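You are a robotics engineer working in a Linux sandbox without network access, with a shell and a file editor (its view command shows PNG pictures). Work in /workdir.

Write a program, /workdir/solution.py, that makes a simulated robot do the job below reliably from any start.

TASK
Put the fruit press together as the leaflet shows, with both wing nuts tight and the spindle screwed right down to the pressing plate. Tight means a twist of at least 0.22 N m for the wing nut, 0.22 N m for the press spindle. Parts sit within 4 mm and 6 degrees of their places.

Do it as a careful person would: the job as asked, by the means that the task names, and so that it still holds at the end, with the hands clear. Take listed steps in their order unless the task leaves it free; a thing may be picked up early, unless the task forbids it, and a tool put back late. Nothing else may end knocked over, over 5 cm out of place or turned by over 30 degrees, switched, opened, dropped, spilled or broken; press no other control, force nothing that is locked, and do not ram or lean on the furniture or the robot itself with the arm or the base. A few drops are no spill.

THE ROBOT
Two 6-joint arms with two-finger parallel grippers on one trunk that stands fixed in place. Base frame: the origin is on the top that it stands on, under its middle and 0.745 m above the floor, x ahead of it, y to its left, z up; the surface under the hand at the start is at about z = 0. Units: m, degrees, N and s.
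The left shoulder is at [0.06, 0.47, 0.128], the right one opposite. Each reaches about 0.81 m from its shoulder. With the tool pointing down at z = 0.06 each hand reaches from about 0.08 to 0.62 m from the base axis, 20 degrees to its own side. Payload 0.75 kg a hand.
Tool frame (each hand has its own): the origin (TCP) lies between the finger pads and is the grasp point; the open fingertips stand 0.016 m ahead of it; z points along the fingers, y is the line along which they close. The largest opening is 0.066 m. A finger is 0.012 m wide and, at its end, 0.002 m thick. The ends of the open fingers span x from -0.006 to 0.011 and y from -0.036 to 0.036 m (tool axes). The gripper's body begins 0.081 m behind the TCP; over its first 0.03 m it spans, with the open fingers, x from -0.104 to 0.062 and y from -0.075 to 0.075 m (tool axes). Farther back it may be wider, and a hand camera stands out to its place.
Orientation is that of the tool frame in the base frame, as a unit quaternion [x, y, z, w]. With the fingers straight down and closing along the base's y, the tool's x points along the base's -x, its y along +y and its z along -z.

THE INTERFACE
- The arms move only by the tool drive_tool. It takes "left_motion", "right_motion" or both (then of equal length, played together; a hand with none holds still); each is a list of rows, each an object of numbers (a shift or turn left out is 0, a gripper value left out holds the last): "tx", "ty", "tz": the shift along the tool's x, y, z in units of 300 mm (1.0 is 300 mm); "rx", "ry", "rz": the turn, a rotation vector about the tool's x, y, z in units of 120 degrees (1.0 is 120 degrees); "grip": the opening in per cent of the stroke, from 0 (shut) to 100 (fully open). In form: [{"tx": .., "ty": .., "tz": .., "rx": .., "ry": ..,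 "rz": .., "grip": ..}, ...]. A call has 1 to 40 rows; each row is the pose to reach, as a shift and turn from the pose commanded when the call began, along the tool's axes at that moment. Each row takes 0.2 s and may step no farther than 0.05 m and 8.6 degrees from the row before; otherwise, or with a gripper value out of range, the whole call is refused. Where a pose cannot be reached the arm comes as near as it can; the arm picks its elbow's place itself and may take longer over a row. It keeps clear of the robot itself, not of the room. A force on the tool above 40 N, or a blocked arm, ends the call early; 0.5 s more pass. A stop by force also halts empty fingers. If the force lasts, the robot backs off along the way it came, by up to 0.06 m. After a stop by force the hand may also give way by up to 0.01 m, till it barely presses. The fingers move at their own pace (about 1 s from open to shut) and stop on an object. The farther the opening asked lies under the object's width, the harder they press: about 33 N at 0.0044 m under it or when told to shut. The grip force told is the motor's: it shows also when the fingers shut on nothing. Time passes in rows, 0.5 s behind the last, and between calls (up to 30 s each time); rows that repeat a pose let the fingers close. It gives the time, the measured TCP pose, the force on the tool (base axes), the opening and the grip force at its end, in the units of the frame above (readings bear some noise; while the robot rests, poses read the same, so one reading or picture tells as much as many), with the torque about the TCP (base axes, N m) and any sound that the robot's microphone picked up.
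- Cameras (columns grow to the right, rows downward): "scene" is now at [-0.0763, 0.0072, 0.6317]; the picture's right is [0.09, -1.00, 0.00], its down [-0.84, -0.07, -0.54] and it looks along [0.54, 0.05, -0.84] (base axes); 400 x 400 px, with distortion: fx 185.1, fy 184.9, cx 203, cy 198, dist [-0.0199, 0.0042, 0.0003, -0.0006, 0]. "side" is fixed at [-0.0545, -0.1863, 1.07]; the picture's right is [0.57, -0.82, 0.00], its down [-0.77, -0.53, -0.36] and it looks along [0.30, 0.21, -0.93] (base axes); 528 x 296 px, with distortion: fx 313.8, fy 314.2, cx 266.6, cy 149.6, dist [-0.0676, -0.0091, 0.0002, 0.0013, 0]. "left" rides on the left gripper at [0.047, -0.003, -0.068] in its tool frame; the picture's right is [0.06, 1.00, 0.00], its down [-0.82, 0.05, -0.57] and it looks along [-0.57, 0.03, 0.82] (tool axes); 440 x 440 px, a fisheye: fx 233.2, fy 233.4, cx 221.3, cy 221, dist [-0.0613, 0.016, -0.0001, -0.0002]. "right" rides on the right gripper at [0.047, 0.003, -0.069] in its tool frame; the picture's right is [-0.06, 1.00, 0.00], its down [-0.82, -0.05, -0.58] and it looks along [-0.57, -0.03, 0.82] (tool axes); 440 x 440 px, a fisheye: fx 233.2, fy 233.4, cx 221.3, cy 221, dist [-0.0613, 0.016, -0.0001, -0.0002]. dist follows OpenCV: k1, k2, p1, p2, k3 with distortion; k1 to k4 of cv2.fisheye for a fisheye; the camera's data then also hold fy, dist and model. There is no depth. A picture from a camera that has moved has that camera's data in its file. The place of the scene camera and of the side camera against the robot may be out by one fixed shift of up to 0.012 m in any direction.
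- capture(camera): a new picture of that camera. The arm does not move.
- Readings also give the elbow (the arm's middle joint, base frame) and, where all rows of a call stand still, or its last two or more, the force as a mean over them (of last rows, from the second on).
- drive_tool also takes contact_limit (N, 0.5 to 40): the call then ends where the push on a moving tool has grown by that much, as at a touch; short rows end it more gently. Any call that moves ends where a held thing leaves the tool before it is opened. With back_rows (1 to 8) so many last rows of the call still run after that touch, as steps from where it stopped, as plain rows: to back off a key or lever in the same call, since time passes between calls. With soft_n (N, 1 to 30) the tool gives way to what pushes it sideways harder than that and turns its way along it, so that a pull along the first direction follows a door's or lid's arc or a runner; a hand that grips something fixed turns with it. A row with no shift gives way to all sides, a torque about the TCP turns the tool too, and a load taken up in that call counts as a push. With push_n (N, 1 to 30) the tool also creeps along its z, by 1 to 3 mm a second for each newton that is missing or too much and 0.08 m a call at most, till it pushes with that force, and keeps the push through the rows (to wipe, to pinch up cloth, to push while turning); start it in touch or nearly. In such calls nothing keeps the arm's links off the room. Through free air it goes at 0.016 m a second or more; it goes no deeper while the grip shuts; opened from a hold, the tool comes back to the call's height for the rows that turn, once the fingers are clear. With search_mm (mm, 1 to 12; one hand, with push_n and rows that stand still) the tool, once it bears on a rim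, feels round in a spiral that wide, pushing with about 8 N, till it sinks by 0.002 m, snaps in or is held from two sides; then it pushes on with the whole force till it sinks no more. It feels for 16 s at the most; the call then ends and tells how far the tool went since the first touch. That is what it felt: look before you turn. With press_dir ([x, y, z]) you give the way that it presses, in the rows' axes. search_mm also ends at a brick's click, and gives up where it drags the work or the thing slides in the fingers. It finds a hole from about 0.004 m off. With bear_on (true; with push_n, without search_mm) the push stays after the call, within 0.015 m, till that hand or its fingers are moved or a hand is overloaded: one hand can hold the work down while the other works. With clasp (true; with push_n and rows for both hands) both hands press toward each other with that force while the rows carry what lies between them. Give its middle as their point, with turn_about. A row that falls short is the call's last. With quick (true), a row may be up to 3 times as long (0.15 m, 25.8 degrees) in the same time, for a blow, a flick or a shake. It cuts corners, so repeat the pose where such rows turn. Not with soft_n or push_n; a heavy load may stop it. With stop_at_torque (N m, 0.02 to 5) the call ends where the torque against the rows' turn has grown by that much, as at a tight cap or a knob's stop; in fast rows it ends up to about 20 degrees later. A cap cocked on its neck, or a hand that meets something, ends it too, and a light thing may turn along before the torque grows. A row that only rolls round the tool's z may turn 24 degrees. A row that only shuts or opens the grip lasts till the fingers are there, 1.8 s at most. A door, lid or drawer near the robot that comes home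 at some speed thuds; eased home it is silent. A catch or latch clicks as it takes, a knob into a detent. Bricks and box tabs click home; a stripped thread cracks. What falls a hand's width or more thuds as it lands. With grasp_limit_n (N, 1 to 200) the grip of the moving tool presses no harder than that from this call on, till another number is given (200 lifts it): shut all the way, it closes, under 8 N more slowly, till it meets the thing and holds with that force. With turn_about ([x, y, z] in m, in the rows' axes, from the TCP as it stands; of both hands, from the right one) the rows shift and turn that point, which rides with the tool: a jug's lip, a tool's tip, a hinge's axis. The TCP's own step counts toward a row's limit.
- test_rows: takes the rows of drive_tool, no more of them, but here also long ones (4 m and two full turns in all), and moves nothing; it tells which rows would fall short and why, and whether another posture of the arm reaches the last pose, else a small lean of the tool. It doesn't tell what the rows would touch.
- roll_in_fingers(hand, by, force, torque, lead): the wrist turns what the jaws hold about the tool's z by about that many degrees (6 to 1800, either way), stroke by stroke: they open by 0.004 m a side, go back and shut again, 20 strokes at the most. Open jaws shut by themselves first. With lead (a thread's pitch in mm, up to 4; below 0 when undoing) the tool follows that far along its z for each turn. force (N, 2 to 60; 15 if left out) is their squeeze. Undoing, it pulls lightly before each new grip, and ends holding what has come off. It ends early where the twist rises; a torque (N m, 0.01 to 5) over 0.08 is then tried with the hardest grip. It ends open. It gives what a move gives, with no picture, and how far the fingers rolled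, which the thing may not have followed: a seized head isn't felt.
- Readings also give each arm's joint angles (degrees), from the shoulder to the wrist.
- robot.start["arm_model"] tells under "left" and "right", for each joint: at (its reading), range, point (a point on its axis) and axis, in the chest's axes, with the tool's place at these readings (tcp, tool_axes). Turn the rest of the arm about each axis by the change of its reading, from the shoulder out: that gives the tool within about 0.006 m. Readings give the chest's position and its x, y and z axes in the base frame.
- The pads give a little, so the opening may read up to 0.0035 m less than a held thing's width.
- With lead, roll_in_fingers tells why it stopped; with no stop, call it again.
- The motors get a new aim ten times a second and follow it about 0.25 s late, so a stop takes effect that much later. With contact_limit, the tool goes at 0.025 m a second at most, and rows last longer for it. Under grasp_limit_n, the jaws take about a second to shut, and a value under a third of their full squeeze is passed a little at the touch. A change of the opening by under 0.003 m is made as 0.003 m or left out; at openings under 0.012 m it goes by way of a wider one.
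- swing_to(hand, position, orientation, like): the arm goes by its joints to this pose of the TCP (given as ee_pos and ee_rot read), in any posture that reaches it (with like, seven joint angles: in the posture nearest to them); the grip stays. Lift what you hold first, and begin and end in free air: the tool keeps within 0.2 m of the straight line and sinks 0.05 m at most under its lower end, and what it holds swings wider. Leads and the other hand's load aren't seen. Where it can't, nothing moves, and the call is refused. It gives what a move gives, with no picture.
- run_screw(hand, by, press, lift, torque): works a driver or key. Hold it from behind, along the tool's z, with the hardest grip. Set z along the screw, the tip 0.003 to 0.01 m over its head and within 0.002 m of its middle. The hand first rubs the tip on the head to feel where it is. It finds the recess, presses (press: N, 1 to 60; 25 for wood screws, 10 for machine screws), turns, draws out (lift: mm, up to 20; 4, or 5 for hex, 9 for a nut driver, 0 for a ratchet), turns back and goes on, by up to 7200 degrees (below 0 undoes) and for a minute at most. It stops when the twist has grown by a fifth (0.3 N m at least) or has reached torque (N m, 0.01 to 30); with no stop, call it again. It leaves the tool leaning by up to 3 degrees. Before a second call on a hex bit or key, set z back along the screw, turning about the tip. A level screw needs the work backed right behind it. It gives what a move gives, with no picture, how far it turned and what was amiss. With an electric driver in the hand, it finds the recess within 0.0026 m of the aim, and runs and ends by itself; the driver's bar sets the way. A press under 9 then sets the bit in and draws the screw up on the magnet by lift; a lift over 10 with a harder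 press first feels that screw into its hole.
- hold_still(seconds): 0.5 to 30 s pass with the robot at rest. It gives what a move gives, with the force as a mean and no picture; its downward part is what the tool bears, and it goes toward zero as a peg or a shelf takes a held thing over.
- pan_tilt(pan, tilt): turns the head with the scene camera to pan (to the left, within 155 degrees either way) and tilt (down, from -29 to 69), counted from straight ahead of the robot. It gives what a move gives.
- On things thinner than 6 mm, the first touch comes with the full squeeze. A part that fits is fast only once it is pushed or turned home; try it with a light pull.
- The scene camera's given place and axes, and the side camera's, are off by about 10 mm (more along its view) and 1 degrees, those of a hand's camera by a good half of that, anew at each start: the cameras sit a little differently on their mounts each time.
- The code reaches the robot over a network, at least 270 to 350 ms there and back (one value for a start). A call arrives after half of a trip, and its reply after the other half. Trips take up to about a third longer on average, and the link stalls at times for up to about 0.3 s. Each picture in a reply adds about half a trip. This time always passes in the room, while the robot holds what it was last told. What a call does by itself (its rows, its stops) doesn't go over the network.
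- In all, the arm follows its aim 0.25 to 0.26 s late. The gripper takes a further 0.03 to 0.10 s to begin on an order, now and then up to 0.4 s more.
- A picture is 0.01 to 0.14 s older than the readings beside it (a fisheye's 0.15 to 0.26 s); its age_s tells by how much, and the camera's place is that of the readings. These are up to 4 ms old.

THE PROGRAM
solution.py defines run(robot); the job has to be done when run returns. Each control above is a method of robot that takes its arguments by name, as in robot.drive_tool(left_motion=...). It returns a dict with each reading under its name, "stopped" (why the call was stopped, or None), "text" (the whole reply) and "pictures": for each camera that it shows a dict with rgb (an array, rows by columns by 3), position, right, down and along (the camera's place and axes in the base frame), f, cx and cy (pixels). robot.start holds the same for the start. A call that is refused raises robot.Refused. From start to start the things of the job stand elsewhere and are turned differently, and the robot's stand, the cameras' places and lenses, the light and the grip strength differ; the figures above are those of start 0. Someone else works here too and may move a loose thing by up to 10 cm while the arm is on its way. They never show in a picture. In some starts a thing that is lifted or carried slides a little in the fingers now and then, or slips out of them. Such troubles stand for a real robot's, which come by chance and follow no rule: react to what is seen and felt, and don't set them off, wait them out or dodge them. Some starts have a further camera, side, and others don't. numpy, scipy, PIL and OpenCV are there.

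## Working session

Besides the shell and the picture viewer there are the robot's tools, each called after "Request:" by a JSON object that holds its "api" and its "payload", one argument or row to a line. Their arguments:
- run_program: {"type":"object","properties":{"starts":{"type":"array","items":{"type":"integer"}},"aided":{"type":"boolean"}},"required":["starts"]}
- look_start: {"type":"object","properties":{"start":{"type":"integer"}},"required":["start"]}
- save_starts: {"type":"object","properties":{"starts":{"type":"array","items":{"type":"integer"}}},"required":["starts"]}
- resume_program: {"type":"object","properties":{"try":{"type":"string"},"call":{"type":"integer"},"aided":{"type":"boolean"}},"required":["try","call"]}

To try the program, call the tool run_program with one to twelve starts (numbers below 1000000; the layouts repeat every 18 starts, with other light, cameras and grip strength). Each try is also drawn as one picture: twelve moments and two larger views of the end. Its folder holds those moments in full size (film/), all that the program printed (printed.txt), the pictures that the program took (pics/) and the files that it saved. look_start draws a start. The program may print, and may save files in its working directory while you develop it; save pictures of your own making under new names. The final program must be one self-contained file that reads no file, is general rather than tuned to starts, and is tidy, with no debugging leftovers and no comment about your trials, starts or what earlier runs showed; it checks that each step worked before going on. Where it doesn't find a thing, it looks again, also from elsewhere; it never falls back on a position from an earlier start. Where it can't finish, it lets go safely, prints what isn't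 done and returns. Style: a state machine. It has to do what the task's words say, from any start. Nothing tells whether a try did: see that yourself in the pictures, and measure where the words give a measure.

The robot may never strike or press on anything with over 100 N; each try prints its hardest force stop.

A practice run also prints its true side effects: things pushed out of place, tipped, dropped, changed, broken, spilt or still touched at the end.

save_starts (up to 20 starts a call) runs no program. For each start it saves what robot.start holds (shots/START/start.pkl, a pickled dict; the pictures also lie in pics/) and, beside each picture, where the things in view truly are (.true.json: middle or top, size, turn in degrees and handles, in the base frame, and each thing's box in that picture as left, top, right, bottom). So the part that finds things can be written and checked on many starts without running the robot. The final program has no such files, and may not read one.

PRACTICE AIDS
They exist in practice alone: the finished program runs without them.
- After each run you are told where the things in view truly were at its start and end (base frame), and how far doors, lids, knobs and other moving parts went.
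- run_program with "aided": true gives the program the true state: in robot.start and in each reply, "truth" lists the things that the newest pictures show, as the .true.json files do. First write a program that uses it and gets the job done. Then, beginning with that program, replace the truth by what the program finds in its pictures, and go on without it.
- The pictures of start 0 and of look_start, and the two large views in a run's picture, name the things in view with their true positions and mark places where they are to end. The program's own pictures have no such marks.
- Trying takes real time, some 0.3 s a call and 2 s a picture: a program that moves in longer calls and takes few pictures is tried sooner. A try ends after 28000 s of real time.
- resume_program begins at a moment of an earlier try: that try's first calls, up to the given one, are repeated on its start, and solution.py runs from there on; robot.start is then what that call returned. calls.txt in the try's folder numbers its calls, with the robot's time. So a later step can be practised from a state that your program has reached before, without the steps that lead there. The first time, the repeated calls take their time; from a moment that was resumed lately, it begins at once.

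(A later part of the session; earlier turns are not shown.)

View /workdir/v/a.png

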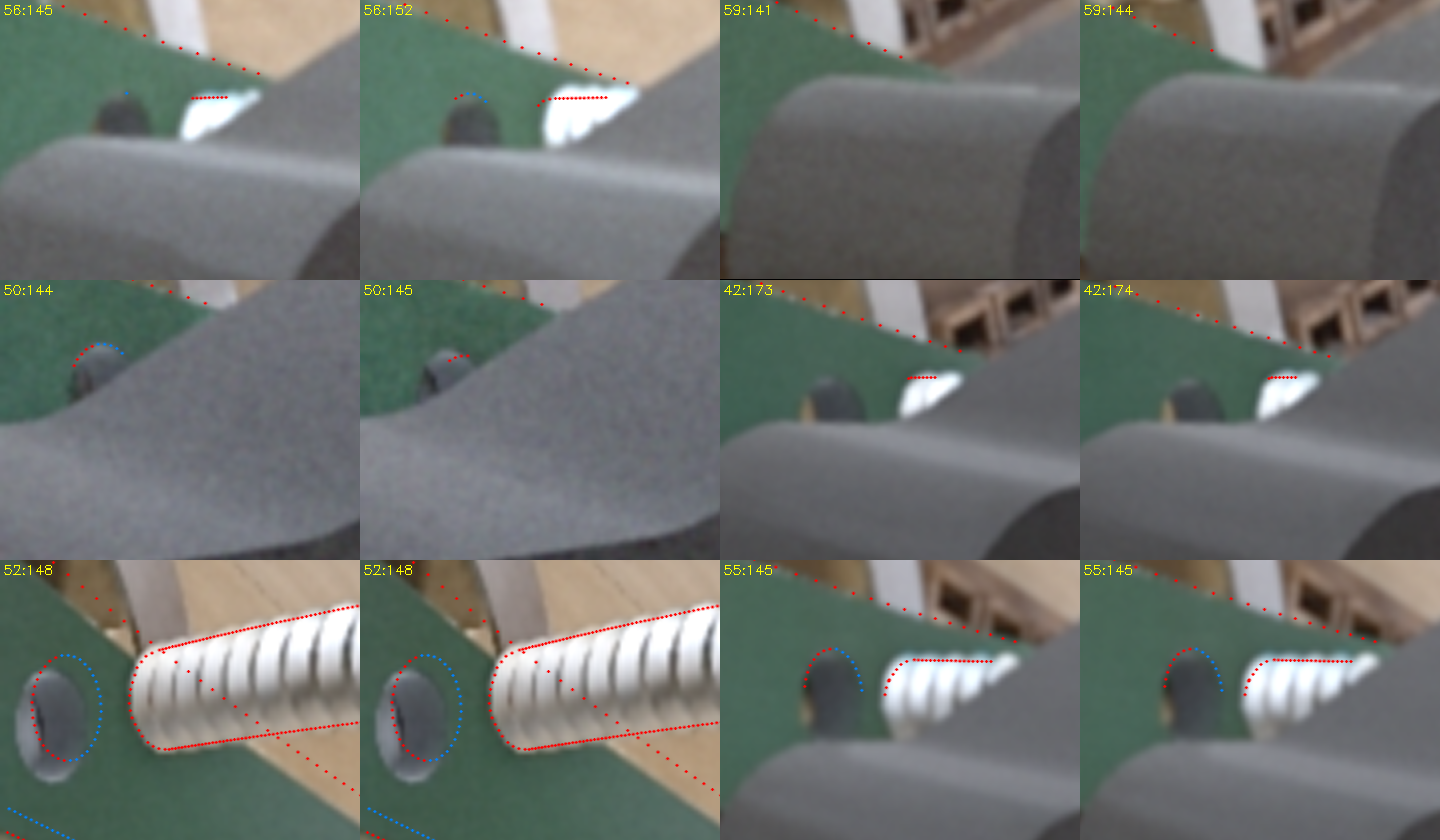

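```bash
cd /workdir; grep -B9 -A8 "SETBACK right wing nut pick out" runs/020_start50/log.txt | cut -c1-200; echo ======; grep -B22 -A22 "SETBACK spindle wind out" runs/020_start51/log.txt | cut -c1-200
```

```text
  fit 121 nut 0.63 n135 [-0.11 -0.22  0.08] [ 0.04  0.05 -1.79]
TIGHT left wing nut [321.17 158.54 162.45]
CHECKPOINT right_wing_nut call 525 clock 984.6
PICK nut [449.96 -46.63   8.96] cost 10.515 detours False right hold 3.6 lean 90 [47.42 58.96 33.33 -0.09 87.43 -1.3 ]
  fit 122 nut 0.66 n111 [0.83 0.43 0.07] [-1.57  0.7  -0.99]
   settle [1.63 0.24 1.44]
   settle [2.   1.4  1.74]
  table at -0.3 [-1.58 -0.99  3.5 ] [5.8, 6.7, 2.0]
  gripped 40.7 26.9 [-1.02 -0.71  0.97]
SETBACK right wing nut pick out of reach
PUT nut cost 1.739 goal [320.6  -51.99 169.6 ] [  33.37   36.07   81.82   84.5   100.27 -118.38]
  fit 123 nut 0.54 n144 [ 0.15  0.08 -1.91] [-1.54  0.93 -0.75]
  fit 123 nut 0.56 n143 [ 0.87  0.1  -4.25] [ 2.06 -1.89  0.01]
  way 1 0
  fit 123 base 0.53 n32 [-0.35 -0.13  0.06] [-0.   -0.01 -0.03]
   settle [-1.94 -0.22  1.  ]
   settle [ 0.5   1.09 -0.85]
   settle [-2.04 -1.07  0.38]
======
  turned 93.2 twist -0.01 dz -0.8 open 16.1 [1.5, 1.9, 0.2]
  fit 163 spindle 0.50 n140 [ 0.12  0.01 -1.48] [-0.04  0.04  4.76]
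  fit 163 spindle 0.67 n147 [ 0.12  0.12 -1.49] [ 0.09  0.05 -0.52]
   settle [ 1.11 -0.08 -1.98]
   settle [ 0.32 -0.16 -2.69]
STROKE spindle left -1.0 sweep 70 cost 0.0 [  61.79   42.47   30.11    0.13  107.49 -154.26]
  tighten 3.0 twist 0.05 load 0.00 turned 2.7 open 33.9 [-0.5, -0.5, -1.9]
  tighten 6.0 twist 0.04 load -0.00 turned 5.5 open 33.9 [-1.5, -3.5, -1.4]
  tighten 9.0 twist 0.03 load -0.01 turned 8.5 open 33.9 [-1.5, -2.3, 0.0]
  tighten 12.0 twist 0.02 load -0.02 turned 11.7 open 33.9 [4.1, 5.2, 1.8]
  tighten 15.0 twist 0.07 load 0.03 turned 14.8 open 33.9 [4.6, 8.2, 2.0]
  tighten 17.9 twist 0.03 load -0.01 turned 17.6 open 33.9 [1.8, 1.2, -0.4]
  tighten 20.8 twist 0.03 load -0.01 turned 20.4 open 33.9 [-3.1, -5.4, -2.1]
  tighten 23.8 twist 0.06 load 0.02 turned 23.5 open 33.9 [-4.9, -9.4, -4.6]
  tighten 26.7 twist 0.12 load 0.08 turned 26.2 open 33.9 [1.6, 3.4, 3.1]
  tighten 29.2 twist 0.02 load -0.02 turned 28.7 open 30.1 [5.0, 8.9, 3.1]
  tighten 31.7 twist 0.08 load 0.04 turned 31.5 open 33.9 [-3.7, -6.4, -3.9]
  tighten 34.2 twist 0.05 load 0.01 turned 33.6 open 33.9 [-0.9, -2.1, 0.1]
  tighten 36.7 twist 0.27 load 0.23 turned 35.8 open 34.7 [-0.1, -0.2, 2.2]
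  tighten 37.9 twist 0.44 load 0.40 turned 36.9 open 34.7 [0.6, -1.3, 0.6]
  turned 10.7 twist 0.44 dz -0.2 open 34.7 [0.6, -1.3, 0.6]
  fit 164 spindle 0.68 n140 [ 0.08 -0.1   1.34] [-0.08 -0.01  1.08]
SETBACK spindle wind out of reach
  fit 165 spindle 0.67 n90 [ 0.41 -0.36 -0.54] [ 0.05  0.04 -0.26]
  fit 166 spindle 0.65 n127 [ 0.29 -0.54  0.68] [ 0.03 -0.    0.33]
   settle [0.65 0.62 0.98]
STROKE spindle left 0.5 sweep 180 cost 0.0 [ 61.65  42.31  30.75   0.01 106.63  97.69]
STOP stopped in row 3 (left hand): the torque grew by the amount asked; the commanded pose is now the measured one [314.77   0.41 196.37] 0.016 -0.26
  anchored [314.67   0.51 196.46] -0.05 None
  turned 6.9 twist -0.05 dz -0.1 open 15.7 [3.2, -7.6, 5.3]
  fit 167 spindle 0.63 n132 [ 0.36 -0.23 -0.16] [-0.02 -0.03  6.73]
   settle [-0.1  -1.04  2.59]
   settle [-1.33  0.7  -7.26]
STROKE spindle left 0.3 sweep 75 cost 0.0 [ 61.27  43.26  29.1    0.05 107.97  87.81]
  tighten 3.0 twist 0.09 load 0.00 turned 3.0 open 33.9 [-4.5, 8.7, -4.0]
  tighten 6.0 twist 0.03 load -0.03 turned 5.7 open 33.9 [4.5, -8.9, 2.5]
  tighten 9.0 twist 0.08 load 0.00 turned 9.0 open 33.9 [-1.0, 1.2, -2.0]
  tighten 12.0 twist 0.04 load -0.04 turned 12.1 open 33.9 [-0.7, -1.0, -0.1]
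  tighten 15.0 twist 0.07 load -0.01 turned 15.0 open 33.9 [-0.4, 0.6, 0.9]
  tighten 18.0 twist 0.09 load 0.01 turned 18.0 open 33.9 [2.1, -2.5, -0.5]
  tighten 21.0 twist 0.07 load -0.01 turned 20.9 open 33.9 [5.6, -10.2, 3.5]
  tighten 24.0 twist 0.07 load -0.01 turned 24.1 open 33.9 [0.1, 1.8, 1.6]
  tighten 27.0 twist 0.32 load 0.24 turned 26.8 open 34.3 [-5.9, 10.7, 0.4]
  tighten 28.2 twist 0.04 load -0.04 turned 28.2 open 33.6 [-0.1, -0.2, -2.2]
  tighten 29.3 twist 0.11 load 0.03 turned 29.2 open 33.6 [-1.7, 2.7, -3.1]
```

```bash
cd /workdir; cat src/d_kin.py src/e_arm.py
```

```text
# ---------------------------------------------------------------------- arms

UPPER_ARM, UPPER_ARM_SET, FOREARM, HAND = 0.30587, 11.23, 0.300, 0.1997
TOOL_AXES = np.array([[0, 0, 1.0], [0, 1, 0], [-1, 0, 0]])
TRAVEL = np.array([[-175, -104, 2, -175, -105, -175], [175, 70, 178, 175, 126, 175]], float)  # of the motors
EASY = np.array([[-150, -95, 14, -104, 12, -180], [150, 67, 170, 104, 126, 180]], float)  # the true joint angles that are used
MOUNTS = {'left': shift([0.0467, -0.0029, -0.0671]) @ turn([-28.06, -26.44, 83.61]),
          'right': shift([0.0470, 0.0028, -0.0690]) @ turn([-26.89, -28.52, 90.23])}


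class Setback(Exception):
    """A step did not work out and has to be tried anew."""


class Nowhere(Setback):
    """There is no place or way for the arm, which has not moved."""


def spin(axis, deg):
    c, s = np.cos(np.radians(deg)), np.sin(np.radians(deg))
    i, j = (axis + 1) % 3, (axis + 2) % 3
    R = np.zeros(np.shape(deg) + (3, 3))
    R[..., axis, axis], R[..., i, i], R[..., j, j], R[..., j, i], R[..., i, j] = 1, c, c, s, -s
    return R


class Chain:
    """The kinematics of one arm; the left one mirrors the right."""

    def __init__(self, hand):
        self.sign = -1 if hand == 'left' else 1
        self.shoulder = np.array([0.06, -0.47 * self.sign, 0.128])

    def links(self, q):
        """Elbow, wrist and tool pose for one or many rows of joint angles."""
        q = np.moveaxis(np.asarray(q, float), -1, 0)
        R = spin(2, self.sign * q[0])
        elbow = self.shoulder + UPPER_ARM * (R @ spin(1, q[1] + UPPER_ARM_SET))[..., 2]
        R = R @ spin(1, q[1] + q[2] - 90)
        wrist = elbow + FOREARM * R[..., 0]
        R = R @ spin(0, self.sign * q[3]) @ spin(1, q[4]) @ spin(0, self.sign * q[5])
        T = np.zeros(q.shape[1:] + (4, 4))
        T[..., :3, :3], T[..., :3, 3], T[..., 3, 3] = R @ TOOL_AXES, wrist + HAND * R[..., 0], 1
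        return elbow, wrist, T

    def tool(self, q):
        return self.links(q)[2]

    def joints(self, T):
        """Joint angles for one or many tool poses; not numbers beyond the arm's length."""
        atan = lambda y, x: np.degrees(np.arctan2(y, x))
        acos = lambda c: np.degrees(np.arccos(np.where(abs(c) <= 1 + 1e-9, np.clip(c, -1, 1), np.nan)))
        x, y, z = np.moveaxis(T[..., :3, 3] - HAND * T[..., :3, 2] - self.shoulder, -1, 0)
        d = np.sqrt(x * x + y * y + z * z)
        bend = acos((d * d - UPPER_ARM ** 2 - FOREARM ** 2) / (2 * UPPER_ARM * FOREARM))
        lean = acos(z / d) - acos((UPPER_ARM ** 2 + d * d - FOREARM ** 2) / (2 * UPPER_ARM * d))
        W = spin(1, 90 - lean - bend) @ spin(2, -atan(y, x)) @ T[..., :3, :3] @ TOOL_AXES.T
        roll, twist = atan(W[..., 1, 0], -W[..., 2, 0]), atan(W[..., 0, 1], W[..., 0, 2])
        q = np.stack([atan(y, x), lean - UPPER_ARM_SET, bend + UPPER_ARM_SET, roll, acos(W[..., 0, 0]), twist], -1)
        return q * [self.sign, 1, 1, self.sign, 1, self.sign]

    def slack(self, q):
        """How far each joint sags under the arm's weight, and half the dead band that its friction gives it."""
        elbow, wrist, T = self.links(q + 1e-3 * np.eye(7, 6))
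        heights = np.array([elbow[:, 2], wrist[:, 2], T[:, 2, 3] - wrist[:, 2]])
        upper, fore, hand = np.degrees(heights[:, :6] - heights[:, 6:]) / 1e-3
        sag = [0, 0.73, 0, 0, 0, 0] * upper + [0, 2.17, 1.75, 0, 0, 0] * fore + [0, 0.96, 0, 3.25, 1.92, 0] * hand
        return sag, [0.33, 0.13, 0.43, 0.08, 0.09, 0.29] + [0, 1.11, 0, 0, 0, 0] * abs(fore) + [0, 0, 0, 0.8, 0.8, 0] * abs(hand)

    def jacobian(self, q, point=(0, 0, 0)):
        """Metres of a tool point and degrees of turn, in base axes, for each degree of each joint."""
        T = self.tool(q)
        moved = self.tool(q + 1e-3 * np.eye(6))
        return np.array([np.r_[apply(U, point) - apply(T, point), rotvec(U @ inv(T))] for U in moved]).T / 1e-3


def read_pose(reply, hand):
    return pose(Rotation.from_quat(reply[hand + '_ee_rot']).as_matrix(), reply[hand + '_ee_pos'])


def read_joints(reply, hand, chain):
    """The motors' angles, made finer by the pose that is read beside them."""
    q = np.delete(np.array(reply[hand + '_joint angles'], float), 2)
    T = read_pose(reply, hand)
    miss = np.r_[T[:3, 3] - chain.tool(q)[:3, 3], rotvec(T @ inv(chain.tool(q)))]
    weight = np.array([1 / 6e-5] * 3 + [1 / 0.04] * 3)
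    J = chain.jacobian(q) * weight[:, None]
    return q + np.linalg.solve(J.T @ J + np.eye(6) / 0.03 ** 2, J.T @ (miss * weight))


OPEN = 0.066
QUICK = 2.2  # how many times as long quick rows are


class Arm:
    """One arm in true joint angles: the motors' readings plus calibrated offsets."""

    def __init__(self, robot, hand):
        self.robot, self.hand, self.chain = robot, hand, Chain(hand)
        self.offset, self.bias, self.drag = np.zeros((3, 6))
        self.mount = self.finger_view = MOUNTS[hand]
        self.held = self.grasp = self.width = None
        self.misses = 0
        self.note(robot.start)
        self.anchor()

    def note(self, reply):
        self.reply, self.read = reply, read_joints(reply, self.hand, self.chain)
        self.opening = reply[self.hand + '_opening']

    def anchor(self):
        """Order the arm to stay where it is by an absolute pose: rows count from the commanded one, which is never read."""
        self.command, self.ordered = read_pose(self.reply, self.hand), self.read
        angles = self.read + self.bias + self.chain.slack(self.q)[0]
        T = self.chain.tool(angles)
        with suppress(self.robot.Refused):
            self.note(self.robot.swing_to(hand=self.hand, position=T[:3, 3].tolist(), like=np.insert(self.read, 2, 0).tolist(),
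                                          orientation=Rotation.from_matrix(T[:3, :3]).as_quat().tolist()))
            self.command, self.ordered = T, angles

    @property
    def q(self):
        return self.read + self.offset

    @property
    def T(self):
        return self.chain.tool(self.q)

    @property
    def limits(self):
        return np.clip(TRAVEL + self.offset + [[1.5], [-1.5]], *EASY)

    def easy(self, q):
        """Whether each row of joint angles is a posture that the arm takes with ease."""
        return np.all((q > self.limits[0]) & (q < self.limits[1]), -1)

    @property
    def height(self):
        """How far the lowest fingertip is above the table."""
        return min(apply(self.T, finger(side, self.opening)[:2])[:, 2].min() for side in (1, -1))

    @property
    def twist(self):
        """The torque with which the tool turns something clockwise, seen from above."""
        return self.reply[self.hand + '_ft_torque'][2]

    def send(self, angles, grip=None, **options):
        """Order rows of motor angles. Returns why the robot stopped, or None."""
        for first in range(0, len(angles), 40):
            poses, rows, turned = self.chain.tool(angles[first:first + 40]), [], np.zeros(3)
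            for T in poses:
                step = inv(self.command) @ T
                short = rotvec(step)
                turned = min(short, short * (1 - 360 / (norm(short) + 1e-9)), key=lambda v: norm(v - turned))
                rows.append(dict(zip(('tx', 'ty', 'tz', 'rx', 'ry', 'rz'), map(float, np.r_[step[:3, 3] / 0.3, turned / 120]))))
                if grip is not None:
                    rows[-1]['grip'] = float(np.clip(100 * grip / OPEN, 0, 100))
            self.note(self.robot.drive_tool(**{self.hand + '_motion': rows}, **options))
            stopped = self.reply['stopped']
            if not stopped and 'out of reach' in self.reply['text']:
                log('SHORT', [line for line in self.reply['text'].splitlines() if 'out of reach' in line])  # dev
                self.anchor()
                if abs(self.read - angles[-1]).max() > 4:
                    raise Setback('the %s arm fell short' % self.hand)
                return None
            if stopped:
                log('STOP', stopped, self.T[:3, 3] / MM, self.opening, self.twist)  # dev
                self.anchor()
                log('  anchored', self.T[:3, 3] / MM, self.twist, self.reply['stopped'])  # dev
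                return stopped
            self.command = poses[-1]
        self.ordered = angles[-1]
        return None

    def spaced(self, angles, pace):
        """The rows with more put between wherever one would step too far."""
        rows, last = [], self.ordered
        for q in angles:
            distance, turned = gap(self.chain.tool(last), self.chain.tool(q))
            count = int(max(distance / 0.044, turned / 8.0) / pace) + 1
            rows += [last + (q - last) * (k + 1) / count for k in range(count)]
            last = q
        return np.array(rows)

    def follow(self, path, grip=None, free=True, **options):
        """Go through rows of true joint angles, leading each joint by its sag and its dead band.

        A free move that ends where it should also teaches what is left of each joint's error."""
        if not np.isfinite(path).all():
            raise Setback('out of reach')
        before, last, way, rows = self.read, self.q, np.zeros(6), []
        for q in path:
            moved = abs(q - last) > 0.012
            way, last = np.where(moved, np.sign(q - last), way), np.where(moved, q, last)
            sag, play = self.chain.slack(q)
            play = play + self.drag
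            rows.append(np.clip(q - self.offset + self.bias + sag + way * play, *(TRAVEL + [[0.3], [-0.3]])))
            rows[-1][2] = max(rows[-1][2], UPPER_ARM_SET + 1.5)
        stopped = self.send(self.spaced(rows, QUICK if options.get('quick') else 1), grip, **options)
        if stopped and 'stop_at_torque' not in options:
            raise Setback('the %s arm was stopped' % self.hand)
        if free and not stopped and gap(self.T, self.chain.tool(path[-1]))[0] < 0.009:
            lead = self.ordered - self.read - sag
            slid = (way != 0) & (abs(self.read - before) > 0.04)
            shown = np.where(slid, lead - way * play, np.clip(self.bias, lead - play, lead + play))
            self.drag = np.clip(self.drag + 0.08 * slid * way * (shown - self.bias), -0.15, 0.15)
            self.bias = np.clip(self.bias + np.where(slid, 0.5, 0.7) * (shown - self.bias), -0.7, 0.7)
            REC.append((self.hand, before, np.array(rows), self.read, way, self.reply[self.hand + '_wrist_force'], self.reply[self.hand + '_ft_torque'], self.held and self.held.kind))  # dev
        return stopped

    def through(self, goals, step=0.035, **options):
        """Move in joint space through the goals, easing out at the last."""
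        points = np.array([self.q] + list(goals))
        dense = np.concatenate([np.linspace(a, b, 12, endpoint=False) for a, b in zip(points, points[1:])] + [points[-1:]])
        poses = self.chain.tool(dense)
        effort = [max(d / step, a / 7.2) for d, a in map(gap, poses, poses[1:])]
        effort = np.maximum(effort, abs(np.diff(dense, axis=0)).max(1) / 12) / (QUICK if options.get('quick') else 1)
        clock = np.r_[0, np.cumsum(effort + 1e-9)]
        marks = np.r_[np.arange(clock[-1] - 0.6, 0, -1)[::-1], max(clock[-1] - 0.15, 0.85 * clock[-1]), clock[-1]]
        self.follow(np.array([np.interp(marks, clock, joint) for joint in dense.T]).T, **options)

    def straight(self, *goals, spacing=0.01):
        """Joint angles along straight lines from the tool's pose through the goals."""
        poses = [self.T]
        for start, goal in zip([self.T, *goals], goals):
            distance, turned = gap(start, goal)
            count = int(max(distance / spacing, turned / 4)) + 1
            poses += [blend(start, goal, (k + 1) / count) for k in range(count)]
        path = self.chain.joints(np.array(poses))
        if not np.all(abs(np.diff(path, axis=0)) < 90):
            raise Setback('out of reach')
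        return path[1:]

    def line(self, *goals, step=0.015, **options):
        self.through(self.straight(*goals), step, **options)

    def miss(self, T, point=(0, 0, 0)):
        return apply(T, point) - apply(self.T, point)

    def settle(self, T, point=(0, 0, 0), within=0.8 * MM, tries=3):
        """Work the tool to a nearby pose until a point of it is there."""
        for _ in range(tries):
            log('   settle', self.miss(T, point) / MM)  # dev
            if norm(self.miss(T, point)) > 0.009:
                raise Setback('something is in the way')
            if norm(self.miss(T, point) * [1, 1, 0.4]) < within and gap(self.T, T)[1] < 0.7:
                break
            self.line(T, step=0.01)

    def press(self, T, shake=0.0):
        """Aim at a pose that something may be in the way of, circling round it by `shake` at the end."""
        ring = np.r_[circle(shake / 2, 6), circle(shake, 8), [[0, 0]]] if shake else []
        self.follow(self.straight(T, *(shift([x, y, 0]) @ T for x, y in ring), spacing=0.004), free=False)

    def swivel(self, T, axis, degrees, sink=0.0, step=7.2, **options):
        """From the pose T, turn clockwise round the plumb line through a point, sinking by `sink` on the way."""
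        shares = np.linspace(0, 1, int(abs(degrees) / step) + 2)[1:]
        return self.follow(self.chain.joints(np.array([up(-sink * s) @ about(axis, turn(Z, -degrees * s)) @ T for s in shares])), **options)

    def orbit(self, T, point, **options):
        """Turn the tool to the pose T round a point of its own."""
        goal = self.chain.joints(T)
        if not np.isfinite(goal).all():
            raise Setback('out of reach')
        poses = self.chain.tool(np.linspace(self.q, goal, int(abs(goal - self.q).max() / 10) + 2))
        points = poses[:, :3, :3] @ point + poses[:, :3, 3]
        poses[:, :3, 3] += np.linspace(points[0], points[-1], len(poses)) - points
        angles = self.chain.joints(poses[1:])
        self.through(angles[np.isfinite(angles).all(1)], **options)

    def relax(self, grip=None):
        self.follow([self.q], grip, free=False)

    def grip(self, opening):
        self.send(np.array([self.ordered]), opening)

    def look(self):
        picture = self.robot.capture(camera=self.hand)['pictures'][self.hand]
        view = View(picture, self.T @ self.mount)
        view.hide_fingers(self.finger_view, self.opening)
        view.dev = keep_shot(self, picture)  # dev
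        return view
```

```bash
cd /workdir; for s in 50 55; do grep -B9 -A14 "^LOST" runs/020_start$s/log.txt | cut -c1-170; echo ====; done; echo; grep -h "TEXT" runs/020_start*/log.txt | sed 's/TEXT [0-9]* //' | sed 's/row [0-9]*/row N/' | sort | uniq -c | sort -rn | cut -c1-200; grep -l "left the tool" runs/*/log.txt
```

```text
   settle [-0.29 -0.24 -0.71]
  gripped 25.4 27.4 [-0.47  0.45  0.85]
  fit 88 plate 0.64 n236 [-1.    0.13  1.54] [0.01 0.36 0.  ]
  fit 88 plate 0.64 n237 [-0.6   0.09  1.44] [-0.02  0.1  -0.  ]
PUT plate cost 0.0 goal [320.59  52.99  26.  ] [ 51.83  14.38  91.39  18.72  55.21 -46.16]
TEXT 349 stopped in row 6 (left hand): the held thing left the tool; the commanded pose is now the measured one
STOP stopped in row 6 (left hand): the held thing left the tool; the commanded pose is now the measured one [489.61 285.87 211.38] 0.0 -0.09
  anchored [488.6  286.31 211.36] 0.01 None
SETBACK pressing plate place the left arm was stopped
LOST plate [488.6  286.31 211.36]
  search 89 plate 0.85 [512.89 339.04]
  fit 89 plate 0.66 n169 [-1.58 -0.02 -0.27] [-0.14  0.14 -0.  ]
  search 90 plate 0.94 [502.31 339.01]
  fit 90 plate 0.59 n146 [ 8.72 -0.52 -0.07] [-0.11  0.04 -0.  ]
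LOCATED plate [511.03 338.5   55.93] yaw -0 moved 54.0
PICK plate [511.03 338.5   55.93] cost 0.853 detours False left hold 0.0 lean 25 [ 24.59  15.03  95.63 -24.2   56.68  65.79]
  fit 91 plate 0.59 n215 [-0.02 -0.05 -0.33] [-0.06  0.1   0.  ]
   settle [-0.31 -0.02 -0.03]
  gripped 25.0 26.9 [-0.26 -0.2   1.06]
  fit 92 plate 0.65 n235 [-0.68  0.14  1.5 ] [ 0.21  0.58 -0.03]
  fit 92 plate 0.65 n236 [-0.97  0.19  1.87] [ 0.25  0.78 -0.01]
PUT plate cost 0.0 goal [320.59  52.99  26.  ] [ 68.03  29.57  67.66 -25.3   87.2  100.46]
  fit 93 plate 0.69 n237 [-0.27  0.08  0.3 ] [0.02 0.2  0.  ]
  fit 93 plate 0.69 n238 [-0.32  0.08  0.38] [0.02 0.23 0.01]
====
   settle [-0.65 -0.65  0.1 ]
  gripped 24.8 33.2 [-0.01  0.39  1.02]
  fit 87 plate 0.27 n234 [-0.04 -0.11  0.36] [ 0.42 -0.97 -0.03]
  fit 87 plate 0.28 n239 [-0.5   0.78 -0.79] [ 1.02 -1.1  -0.01]
PUT plate cost 0.0 goal [318.34  53.01  26.  ] [ 52.24  14.53  91.32  18.28  55.27 -45.56]
TEXT 346 stopped in row 1 (left hand): the held thing left the tool; the commanded pose is now the measured one
STOP stopped in row 1 (left hand): the held thing left the tool; the commanded pose is now the measured one [476.19 442.97 150.48] 0.0 -0.08
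  anchored [475.38 442.67 150.48] 0.01 None
SETBACK pressing plate place the left arm was stopped
LOST plate [475.38 442.67 150.48]
  search 88 plate 0.904 [478.65 446.76]
  fit 88 plate 0.60 n163 [ 0.4  -4.77 -0.12] [0.   0.04 0.  ]
LOCATED plate [479.05 441.99  55.88] yaw 0 moved 3.8
PICK plate [479.05 441.99  55.88] cost 0.004 detours False left hold 0.0 lean 25 [  8.11  30.4   71.2   -9.26 101.68 158.1 ]
  fit 89 plate 0.66 n220 [ 0.75 -0.13 -0.42] [-0.11 -0.    0.  ]
   settle [-0.62  0.09  0.31]
  gripped 24.8 32.6 [ 0.72 -0.39  0.58]
  fit 90 plate 0.63 n225 [-0.77  0.2   0.57] [0.03 0.53 0.02]
  fit 90 plate 0.63 n225 [-0.84  0.18  0.71] [0.01 0.58 0.03]
PUT plate cost 0.0 goal [318.34  53.01  26.  ] [  48.18   30.24   66.69   24.98   88.69 -103.45]
  fit 91 plate 0.32 n238 [1.31 0.07 0.27] [ 0.45 -1.73 -0.  ]
  fit 91 plate 0.38 n235 [ 2.57 -0.32 -5.4 ] [-0.89 -4.4   0.05]
  way 1 0
  fit 91 base 0.56 n59 [ 0.37 -0.37 -0.05] [0.   0.01 0.28]
====

      2 stopped in row N (left hand): the held thing left the tool; the commanded pose is now the measured one
      1 stopped in row N (right hand): the held thing left the tool; the commanded pose is now the measured one
runs/014_start4/log.txt
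runs/015_start4/log.txt
runs/016_start10/log.txt
runs/016_start14/log.txt
runs/016_start17/log.txt
runs/016_start7/log.txt
runs/017_start44/log.txt
runs/020_start50/log.txt
runs/020_start55/log.txt
runs/020_start57/log.txt
```

```bash
cd /workdir; cat src/f_world.py src/g_survey.py; cat dev/devhead.py
```

```text
# --------------------------------------------------------------------- world

# Room that things take: (middle, half sizes, corner radius round z), in millimetres.
BULK = {
    'base': [((0, 0, 21), (0, 0, 22), 90), ((-100, 0, 14), (10, 7, 14), 0), ((0, 0, 12), (14, 119, 12), 0)] +
            [((0, y, top / 2), (0, 0, top / 2), r) for y in (POST, -POST) for top, r in ((POST_TOP, 7.5), (STUD_TOP, 4))],
    'rack': [((0, 0, 6), (125, 30, 6), 0), ((0, 0, 14), (118, 11, 14), 0)],
    'stave': [((0, 0, 47.5), (12, 5.5, 47.5), 0)],
    'hoop': [((x, y, 7), (0, 0, 7), 9) for x, y in circle(63, 28)],
    'plate': [((0, 0, 7), (0, 0, 7), 51), ((0, 0, 56), (0, 0, 56.5), 14)],
    'beam': [((0, 0, 6), (119, 15, 6), 0)],
    'nut': [((0, 0, 6), (0, 0, 6), 9), ((0, 0, 13), (21, 2, 10), 0)],
    'spindle': [((0, 0, 33), (0, 0, 33), 6), ((0, 0, 76), (32, 7.5, 7.5), 0), ((0, 0, 76), (0, 0, 10), 11)],
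    'block': [((0, 0, 17), (30, 30, 18), 0)],
    'pot': [((0, 0, 50), (0, 0, 50), 46)],
    'leaflet': [((25, 0, 145), (20, 220, 150), 0)],
    'mast': [((0, 0, 300), (0, 0, 300), 25), ((0, 0, 20), (0, 0, 20), 50)],
    'shoulder': [((0, 0, 80), (0, 0, 80), 60), ((0, 0, 12), (0, 0, 12), 105)],
}
VAGUE = 0.015  # the further berth for things that are only seen from afar, given up grudgingly
# Balls that cover the gripper: centre and radius in the tool's frame, and the way that each goes as the fingers open.
FINGER_BALLS = [(1, 1.5, 14.5, 2), (7.5, 1.5, 14.5, 2), (0, 3, 6, 3.5), (8, 3.5, 6, 3.5), (-2, 5, -4, 5), (8, 6, -4, 5), (-4, 7, -16, 7),
                (8, 10, -16, 7), (-8, 9, -30, 8), (10, 15, -30, 8), (-13, 12, -46, 11), (10, 20, -44, 11), (-12, 20, -66, 16), (8, 24, -64, 16)]
BODY_BALLS = [(-3, y, -102, 23) for y in (-54, -27, 0, 27, 54)] + [(-82, 0, -106, 27), (-50, 0, -120, 25), (48, 0, -76, 14), (44, 0, -100, 18),
                                                                    (0, 0, -135, 38), (0, 0, -170, 38), (0, 0, -200, 42)]
GRIPPER = np.array([(x, side * y, z, r, side) for side in (1, -1) for x, y, z, r in FINGER_BALLS] +
                   [(*ball, 0) for ball in BODY_BALLS]) * [MM, MM, MM, MM, 0.5]


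class Thing:
    """Something on the table. `seen` tells whether its pose stands on a close look, `sure` whether a second one agreed."""

    def __init__(self, kind, T):
        self.kind, self.T, self.shape = kind, T, SHAPES.get(kind)
        self.seen = self.sure = False
        self.holder, self.riders = None, []
        self.hulls = []
        for middle, half, radius in BULK[kind]:
            around = (rect(2 * half[0], 2 * half[1])[:, None] + circle(radius)).reshape(-1, 2)
            self.hulls.append((loft([(around, -half[2]), (around, half[2])]).reshape(-1, 3) + middle) * MM)
        self.corners = np.concatenate(self.hulls)

    @property
    def middle(self):
        return apply(self.T, (self.corners.min(0) + self.corners.max(0)) / 2)

    @property
    def root(self):
        return self.holder.root if self.holder else self

    def attach(self, holder):
        if self.holder:
            self.holder.riders.remove(self)
        self.holder = holder
        if holder:
            holder.riders.append(self)

    def family(self):
        """The thing and all that stands on it."""
        return [self] + [thing for rider in self.riders for thing in rider.family()]

    def move(self, T):
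        motion = T @ inv(self.T)
        for thing in self.family():
            thing.T = motion @ thing.T

    def laden(self):
        return Shape([(finish, apply(inv(self.T) @ thing.T, grid * MM) / MM) for thing in self.family() for finish, grid in thing.shape.solids])

    def skin(self):
        """Points on the thing's edges, in its own frame."""
        lines = self.shape.lines
        P = np.concatenate([lines['A'] + t * (lines['B'] - lines['A']) for t in np.linspace(0, 1, 13)])
        return P[np.unique(np.round(P / 0.012), axis=0, return_index=True)[1]]

    def distance(self, P):
        local, best = apply(inv(self.T), P) / MM, np.inf
        for middle, half, radius in BULK[self.kind]:
            d = abs(local - middle) - half
            side = np.hypot(np.maximum(d[..., 0], 0), np.maximum(d[..., 1], 0)) + np.minimum(d[..., :2].max(-1), 0) - radius
            best = np.minimum(best, np.hypot(np.maximum(side, 0), np.maximum(d[..., 2], 0)) + np.minimum(np.maximum(side, d[..., 2]), 0))
        return best * MM


class World:
    """The things on the table, and ways round them."""

    def __init__(self, arms):
        self.things = [Thing('mast', np.eye(4))] + [Thing('shoulder', placed(*arm.chain.shoulder[:2])) for arm in arms]

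    def add(self, kind, T):
        self.things.append(Thing(kind, T))
        return self.things[-1]

    def all(self, kind):
        return [thing for thing in self.things if thing.kind == kind]

    def distance(self, P, cap, skip=(), radius=0.0):
        """How far each ball is from the nearest thing, up to a cap."""
        shape, radius = P.shape[:-1], np.broadcast_to(radius, P.shape[:-1]).ravel()
        P, least = P.reshape(-1, 3), np.full(len(radius), cap)
        for thing in self.things:
            if thing not in skip:
                corners, near = apply(thing.T, thing.corners), np.arange(len(P))
                for k in (1, 2, 0):
                    middle, half = (corners[:, k].min() + corners[:, k].max()) / 2, np.ptp(corners[:, k]) / 2
                    near = near[abs(P[near, k] - middle) < half + radius[near] + cap + VAGUE]
                if len(near):
                    room = thing.distance(P[near]) - radius[near]
                    least[near] = np.minimum(least[near], np.maximum(room - VAGUE, room / 8) if thing.kind in ('pot', 'leaflet') else room)
        return least.reshape(shape)

    def clearance(self, arm, angles, opening, cap, skip=(), load=np.zeros((0, 3))):
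        """The least distance from the arm and its load to anything, for each row of joint angles.

        Fingertips may work close to the table, so their height counts fourfold."""
        elbow, wrist, T = arm.chain.links(angles)
        balls = np.r_[GRIPPER, np.c_[load, np.zeros((len(load), 2))]]
        local = balls[:, :3] + np.multiply.outer(opening, balls[:, 4:] * Y)
        share = np.linspace(0.1, 0.9, 9)[:, None]
        forearm = wrist[..., None, :] + share * (elbow - wrist)[..., None, :]
        P = np.concatenate([local @ np.swapaxes(T[..., :3, :3], -1, -2) + T[..., None, :3, 3], forearm], -2)
        radius = np.r_[balls[:, 3], [0.038] * len(share)]
        height = (P[..., 2] - radius) * np.where((radius > 0) & (radius < 6 * MM), 4, 1)
        return np.minimum(height, self.distance(P, cap, [arm.held, *skip], radius)).min(-1)

    @staticmethod
    def sweep(arm, points, step):
        """Rows of joint angles through the waypoints, and how far the tool has gone at each."""
        path = np.concatenate([np.linspace(a, b, int(abs((b - a) * [1, 1, 1, 0.5, 0.5, 0.3]).max() / step) + 2) for a, b in zip(points, points[1:])])
        return path, np.r_[0, np.cumsum(norm(np.diff(arm.chain.tool(path)[:, :3, 3], axis=0), axis=1))]

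    def route(self, arm, goal, opening, margin=0.025):
        """Joint-space waypoints to the goal that keep clear of things."""
        start, rng = arm.q, np.random.default_rng(0)
        load = apply(inv(arm.grasp), arm.held.skin()) if arm.held else np.zeros((0, 3))
        raised = lambda share, lift: start + share * (goal - start) - [0, lift, 0, 0, 0, 0]
        lifted = lambda q, dz: arm.chain.joints(up(dz) @ arm.chain.tool(q))
        firsts = [[]] + [[lifted(start, dz)] for dz in (0.03, 0.06, 0.1, 0.14, 0.19)] + [[raised(0.2, lift)] for lift in (6, 14, 24)]
        lasts = [[]] + [[lifted(goal, dz)] for dz in (0.03, 0.07, 0.12)] + [[raised(*via)] for via in row((0.55, 0.9), 5, 10, 16, 24, 34)]
        options = [first + last for first in firsts for last in lasts if np.isfinite(first + last).all()]
        options.sort(key=lambda vias: self.sweep(arm, [start, *vias, goal], 6)[1][-1])
        options += [[raised(share, 18) + rng.normal(0, [4, 10, 10, 5, 8, 10]) for share in (0, 1)] for _ in range(80)]
        best = np.inf, None
        for vias in options:
            points = np.array([start] + [np.clip(via, *arm.limits) for via in vias] + [goal])
            path, way = self.sweep(arm, points, 1.5)
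            room = self.clearance(arm, path, opening, margin, load=load)
            leaving = np.where(room[0] < 0.012, way, np.maximum(way - 0.07, 0))
            wanted = np.minimum(margin, np.minimum(room[0] + 0.25 * leaving, room[-1] + 0.25 * (way[-1] - way))) - 2 * MM
            best = min(best, ((wanted - room).max(), points[1:]), key=lambda pair: pair[0])
            if best[0] <= 0:
                break
        best[0] > 0 and log('   route', len(best[1]), 'short %.1f' % (best[0] / MM))  # dev
        if best[0] > 0.5 * margin:
            raise Nowhere('no clear way')
        return best[1]


# -------------------------------------------------------------------- survey

# Kinds in the order in which they are sought: how many, the yaws to try, and the least score that counts.
SOUGHT = {'base': (1, range(-45, 46, 3), 0.55), 'rack': (2, range(0, 180, 3), 0.4), 'hoop': (1, [0], 0.6), 'beam': (1, range(0, 180, 3), 0.6),
          'plate': (1, [0], 0.45), 'pot': (6, [0], 0.45), 'leaflet': (1, range(-30, 31, 3), 0.45), 'block': (1, range(0, 90, 10), 0.6),
          'spindle': (1, range(0, 360, 10), 0.45), 'nut': (2, [0], 0.6)}


def survey(view):
    """Everything that one picture of the whole table shows: a list of (kind, pose on the table, score)."""
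    found = []
    for kind, (count, yaws, least) in SOUGHT.items():
        span = (0.48, 0.7) if kind in ('pot', 'leaflet') else (0.32, 0.6)
        for _ in range(count):
            score, T = search(view, kind, (0.28, 0), span, 0.004, yaws)[0]
            if score < least:
                break
            found.append((kind, T @ turn(Y, 30 * (kind == 'leaflet')), score))
            for corners in Thing(kind, T).hulls if kind not in ('spindle', 'leaflet') else ():
                view.hide(apply(T, corners))
            if kind == 'rack':
                view.hide(apply(T, loft([(rect(226, 12), 12), (rect(226, 12), 107)]).reshape(-1, 3) * MM))
    return found


def gauge(view, base):
    """The base's pose as a camera sees it that may be well off its believed place, and how well it matches."""
    fits = []
    for rise in (0, -0.016, 0.016):
        raised = copy.copy(view)
        raised.T = up(rise) @ view.T
        T = up(-rise) @ search(raised, 'base', base.T[:2, 3], (0.06, 0.06), 0.002, [heading(base.T[:3, 0])])[0][1]
        fits += [fit(view, base.shape, T @ turn(Z, yaw), (8, 8, 8, 2, 2, 4), (16, 6, 4, 3, 2), pivot=T @ up(0.04)) for yaw in (0, -7, 7)]
    return max(fits, key=lambda found: found[1])[:2]


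def calibrate(sightings, base):
    """Find both arms' joint offsets and camera mounts from (arm, motor angles, base in the camera's frame).

    Returns the base's pose and the share of the sightings that agree with it."""
    arms = list(dict.fromkeys(arm for arm, _, _ in sightings))
    sigma = np.r_[30, 30, 10, np.tile([1, 1, 1, 2, 2, 2, 0.3, 0.8, 0.8, 0.2, 0.2, 0.2], len(arms))]
    moved = lambda x: base @ placed(x[0] * MM, x[1] * MM, x[2])

    def errors(x):
        rows = []
        for arm, read, seen in sightings:
            own = x[3:].reshape(-1, 12)[arms.index(arm)]
            E = inv(moved(x) @ up(0.04)) @ arm.chain.tool(read + own[:6]) @ arm.finger_view @ nudge(own[6:]) @ seen @ up(0.04)
            rows.append(np.r_[E[:3, 3] / MM, rotvec(E)] / [0.4, 0.4, 0.6, 0.3, 0.3, 0.3])
        return np.array(rows)

    x = np.zeros(len(sigma))
    for scale in (1000, 30, 10, 5, 4, 4):
        E = errors(x)
        weight = np.repeat(1 / (1 + (norm(E, axis=1) / scale) ** 2), 6)
        J = np.stack([(errors(x + 1e-3 * e) - E).ravel() / 1e-3 for e in np.eye(len(x))], 1)
        x = x - np.linalg.solve(J.T * weight @ J + np.diag(sigma ** -2), J.T @ (weight * E.ravel()) + x / sigma ** 2)
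    for arm, own in zip(arms, x[3:].reshape(-1, 12)):
        arm.offset, arm.mount = own[:6], arm.finger_view @ nudge(own[6:])
    log('calibration', x, norm(errors(x), axis=1))  # dev
    return moved(x), np.mean(norm(errors(x), axis=1) < 6)
import os, sys, time, pickle
LOG = open('log.txt', 'a') if os.path.exists('printed.txt') else sys.stdout
REC, SHOTS = [], []
def log(*a):
    with np.printoptions(precision=2, suppress=True, linewidth=220):
        print(*[round(v, 3) if isinstance(v, float) else v for v in a], file=LOG, flush=True)
def keep_shot(arm, picture):
    SHOTS.append(dict(pic=picture, hand=arm.hand, T=arm.T, q=arm.q, mount=arm.mount, fv=arm.finger_view, open=arm.opening, clock=arm.reply['clock'], fits=[], truth=getattr(arm.robot, 'truth', None) if isinstance(arm.robot, Counted) else None))
    return len(SHOTS) - 1
def keep_fit(view, kind, T0, T, score, **kw):
    if hasattr(view, 'dev'): SHOTS[view.dev]['fits'].append(dict(kind=kind, T0=T0, T=T, score=score, **kw))
def dev_dump():
    pickle.dump(SHOTS, open('shots.pkl', 'wb')); pickle.dump(REC, open('rec.pkl', 'wb'))
import types
class Counted:
    def __init__(s, robot, n=0): s.r, s.n, s.start, s.Refused, s.truth = robot, n, robot.start, robot.Refused, None
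    def __getattr__(s, name):
        def call(**k):
            out = getattr(s.r, name)(**k); s.n += 1
            text = out.get('text', '')
            if name == 'capture': s.truth = out.get('truth')
            for line in text.splitlines():
                if any(w in line.lower() for w in ('sound', 'heard', 'click', 'thud', 'crack', 'slip', 'left the')): log('TEXT', s.n, line[:200])
            return out
        return call
    def __reduce__(s): return (int, (s.n,))
def _module():
    m = types.ModuleType(__name__); m.__dict__.update(globals()); sys.modules[__name__] = m
def checkpoint(job, step):
    name = step.name.replace(' ', '_') + ('_wind' if step.thing else '')
    if not isinstance(job.robot, Counted) or name in CPS: return
    CPS.add(name); dev_dump() if step.kind != 'stave' else 0; _module(); job.trouble = None; pickle.dump(job, open('cp_%s.pkl' % name, 'wb')); log('CHECKPOINT', name, 'call', job.robot.n, 'clock', max(a.reply['clock'] for a in job.arms))
CPS = set()
def restore(robot, path):
    _module(); job = pickle.load(open('/workdir/runs/' + path, 'rb')); robot.n = job.robot; job.robot = robot
    for a in job.arms: a.robot = robot
    return job
```

```bash
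cd /workdir; for d in 014_start4 016_start7 016_start10 016_start14 016_start17 017_start44; do echo "== $d"; grep -B7 -A3 "^STOP.*left the tool" runs/$d/log.txt | grep -v "settle\|TEXT\|anchored" | cut -c1-150 | head -24; done; cat tools/sl1.py | head -30
```

```text
== 014_start4
  gripped 15.4 23.1 [-0.4  -1.09  1.44]
  fit 101 hoop 0.60 n247 [-0.37 -0.56  0.41] [ 0.22 -0.8  -0.11]
  fit 101 hoop 0.59 n250 [-0.53 -0.57  0.56] [ 0.29 -1.08 -0.01]
PUT hoop cost 9.607 goal [315.92 -52.02 110.48] [58.57 39.17 49.65 -2.2  82.36 14.14]
STOP stopped in row 6 (left hand): the held thing left the tool; the commanded pose is now the measured one [512.4  160.63 213.37] 0.0
SETBACK hoop place the left arm was stopped
  search 102 hoop 0.661 [541.26 158.97]
  fit 102 hoop 0.68 n221 [-4.2  -2.67 -0.24] [ 0.04  0.05 -0.  ]
== 016_start7
  search 208 base 0.514 [ 176. -360.]
  fit 208 base 0.15 n214 [-3.09  0.22  0.07] [-0.    0.02 -2.22]
  search 208 base 0.56 [ 179. -363.]
  fit 208 base 0.12 n216 [-1.81 -4.91 -0.1 ] [-0.01  0.02  0.77]
  search 208 base 0.53 [ 149. -366.]
  fit 208 base 0.13 n186 [-7.37 -1.75  0.35] [-0.02  0.05 -0.74]
STOP stopped in row 4 (right hand): the held thing left the tool; the commanded pose is now the measured one [ 358.77 -380.11  208.  ] 0.0 -0.01
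SETBACK beam find the right arm was stopped
LOST beam [ 356.35 -378.34  199.99]
== 016_start10
  tighten 15.0 twist 0.08 load 0.04 turned 14.7 open 26.1 [-4.1, 6.2, -1.5]
  tighten 17.8 twist 0.06 load 0.02 turned 17.5 open 26.1 [-2.7, 4.3, -1.8]
  tighten 20.8 twist 0.04 load 0.00 turned 20.6 open 26.1 [-2.1, 4.1, -1.1]
  tighten 23.8 twist 0.05 load 0.01 turned 23.7 open 26.1 [3.6, -6.4, 2.8]
  tighten 26.8 twist 0.2 load 0.16 turned 26.3 open 26.4 [2.4, -5.9, -1.2]
  tighten 28.7 twist 0.29 load 0.25 turned 28.3 open 26.4 [-5.6, 4.9, -0.6]
STOP stopped in row 1 (left hand): the held thing left the tool; the commanded pose is now the measured one [313.82  55.78 186.89] 0.026 0.04
SETBACK first wing nut wind the left arm was stopped
  fit 247 nut 0.61 n81 [ 0.37  0.17 -0.16] [ 0.04  0.01 -9.96]
== 016_start14
  fit 185 hoop 0.69 n360 [-0.77 -0.4  -1.21] [-0.25  0.81  0.  ]
PLACED hoop [-0.87 -0.43 -1.21] tilt 0.9 clock 1189.3
PICK hoop [379.23 299.6    5.79] cost 12.055 detours False left hold 0.0 lean 10 [  23.79   23.97   98.46   12.16   59.87 -102.49]
  fit 186 hoop 0.68 n374 [ 0.08  0.13 -0.09] [ 0.   -0.02  0.  ]
  gripped 15.0 32.9 [-0.81 -0.32 -0.47]
STOP stopped in row 4 (left hand): the held thing left the tool; the commanded pose is now the measured one [434.01 265.71  50.99] 0.0 0.02
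SETBACK hoop pick the left arm was stopped
LOST hoop [435.09 268.47  42.44]
== 016_start17
PLACED pressing plate [ 0.41 -0.56 -0.14] tilt 0.3 clock 220.1
CHECKPOINT beam call 109 clock 220.1
PICK beam [ 359.04 -378.      6.16] cost 0.0 detours False right hold 0.0 lean 30 [  -1.53    5.62  133.34   43.33   46.5  -115.87]
  fit 39 beam 0.65 n41 [ 3.1  -0.4   0.35] [ 0.11 -0.01 -0.04]
  gripped 29.7 32.5 [0.75 0.25 0.57]
STOP stopped in row 4 (right hand): the held thing left the tool; the commanded pose is now the measured one [ 361.16 -379.55   50.09] 0.0 -0.01
SETBACK beam pick the right arm was stopped
LOST beam [ 360.98 -379.15   41.15]
== 017_start44
  tighten 24.0 twist 0.01 load -0.06 turned 23.6 open 33.8 [5.0, 7.8, 2.3]
  tighten 27.0 twist 0.1 load 0.03 turned 26.8 open 33.8 [-4.9, -6.4, -2.2]
  tighten 29.9 twist 0.29 load 0.22 turned 29.4 open 34.6 [3.4, 3.8, 2.8]
  tighten 31.2 twist 0.24 load 0.17 turned 31.0 open 34.9 [6.1, 8.9, 1.5]
  tighten 32.6 twist 0.3 load 0.23 turned 32.1 open 34.9 [-2.8, -4.5, 0.0]
  tighten 33.8 twist 0.24 load 0.17 turned 33.0 open 34.9 [-2.0, -3.1, 0.9]
STOP stopped in row 1 (right hand): the held thing left the tool; the commanded pose is now the measured one [319.14 -50.94 199.47] 0.034 0.15
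  tighten 35.1 twist 0.09 load 0.02 turned 33.5 open 33.8 [-1.1, -2.3, -2.9]
  tighten 36.3 twist 0.36 load 0.29 turned 35.8 open 33.8 [-5.3, -7.2, -2.4]
--
  tighten 41.9 twist 0.09 load 0.02 turned 42.1 open 33.8 [-2.9, -4.9, -2.9]
  tighten 42.7 twist 0.05 load -0.02 turned 42.6 open 33.8 [-1.4, -1.5, -0.5]
  tighten 43.5 twist 0.03 load -0.04 turned 43.5 open 33.8 [-0.7, 0.6, -2.4]
  tighten 44.3 twist 0.17 load 0.10 turned 44.0 open 34.2 [2.1, 3.1, 0.4]
  tighten 45.1 twist 0.32 load 0.25 turned 44.7 open 34.6 [-1.0, -1.1, 0.6]
  tighten 45.9 twist 0.4 load 0.33 turned 45.2 open 34.9 [-2.1, -2.7, 0.4]
STOP stopped in row 1 (right hand): the held thing left the tool; the commanded pose is now the measured one [319.41 -51.14 197.19] 0.035 0.12
  tighten 46.7 twist 0.05 load -0.02 turned 46.1 open 34.2 [-2.0, -2.2, -0.5]
  tighten 47.5 twist 0.3 load 0.23 turned 46.9 open 34.9 [-1.3, -2.1, -6.4]
import re,glob
for f in sorted(glob.glob('runs/01[456]_start*/log.txt')):
    L=open(f).read().splitlines(); out=[]; held=None; n=0
    for i,l in enumerate(L):
        if l.startswith('PICK'): held=l.split()[1]; n+=1; g=False
        if 'gripped' in l: g=True
        if l.startswith('PLACED'): g=False
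        m=re.match(r'  fit (\d+) (\w+) ([\d.]+) n\d+ \[(.*?)\] \[(.*?)\]',l)
        if m and held and g and m[2]==held and i and re.match(r'  fit %s %s '%(m[1],held),L[i-1]):
            t=[float(x) for x in m[4].split()]; r=[float(x) for x in m[5].split()]
            prev=[x for x in L[max(i-4,0):i-1] if 'lower aim' in x]
            if (abs(t[2])>2.5 or abs(r[1])>3.5) and float(m[3])>.4 and not prev: out.append('%d:%s(x%.0f z%.0f r%.0f)'%(n,held[:3],t[0],t[2],r[1]))
    print(f[5:-8],n,' '.join(out))
```

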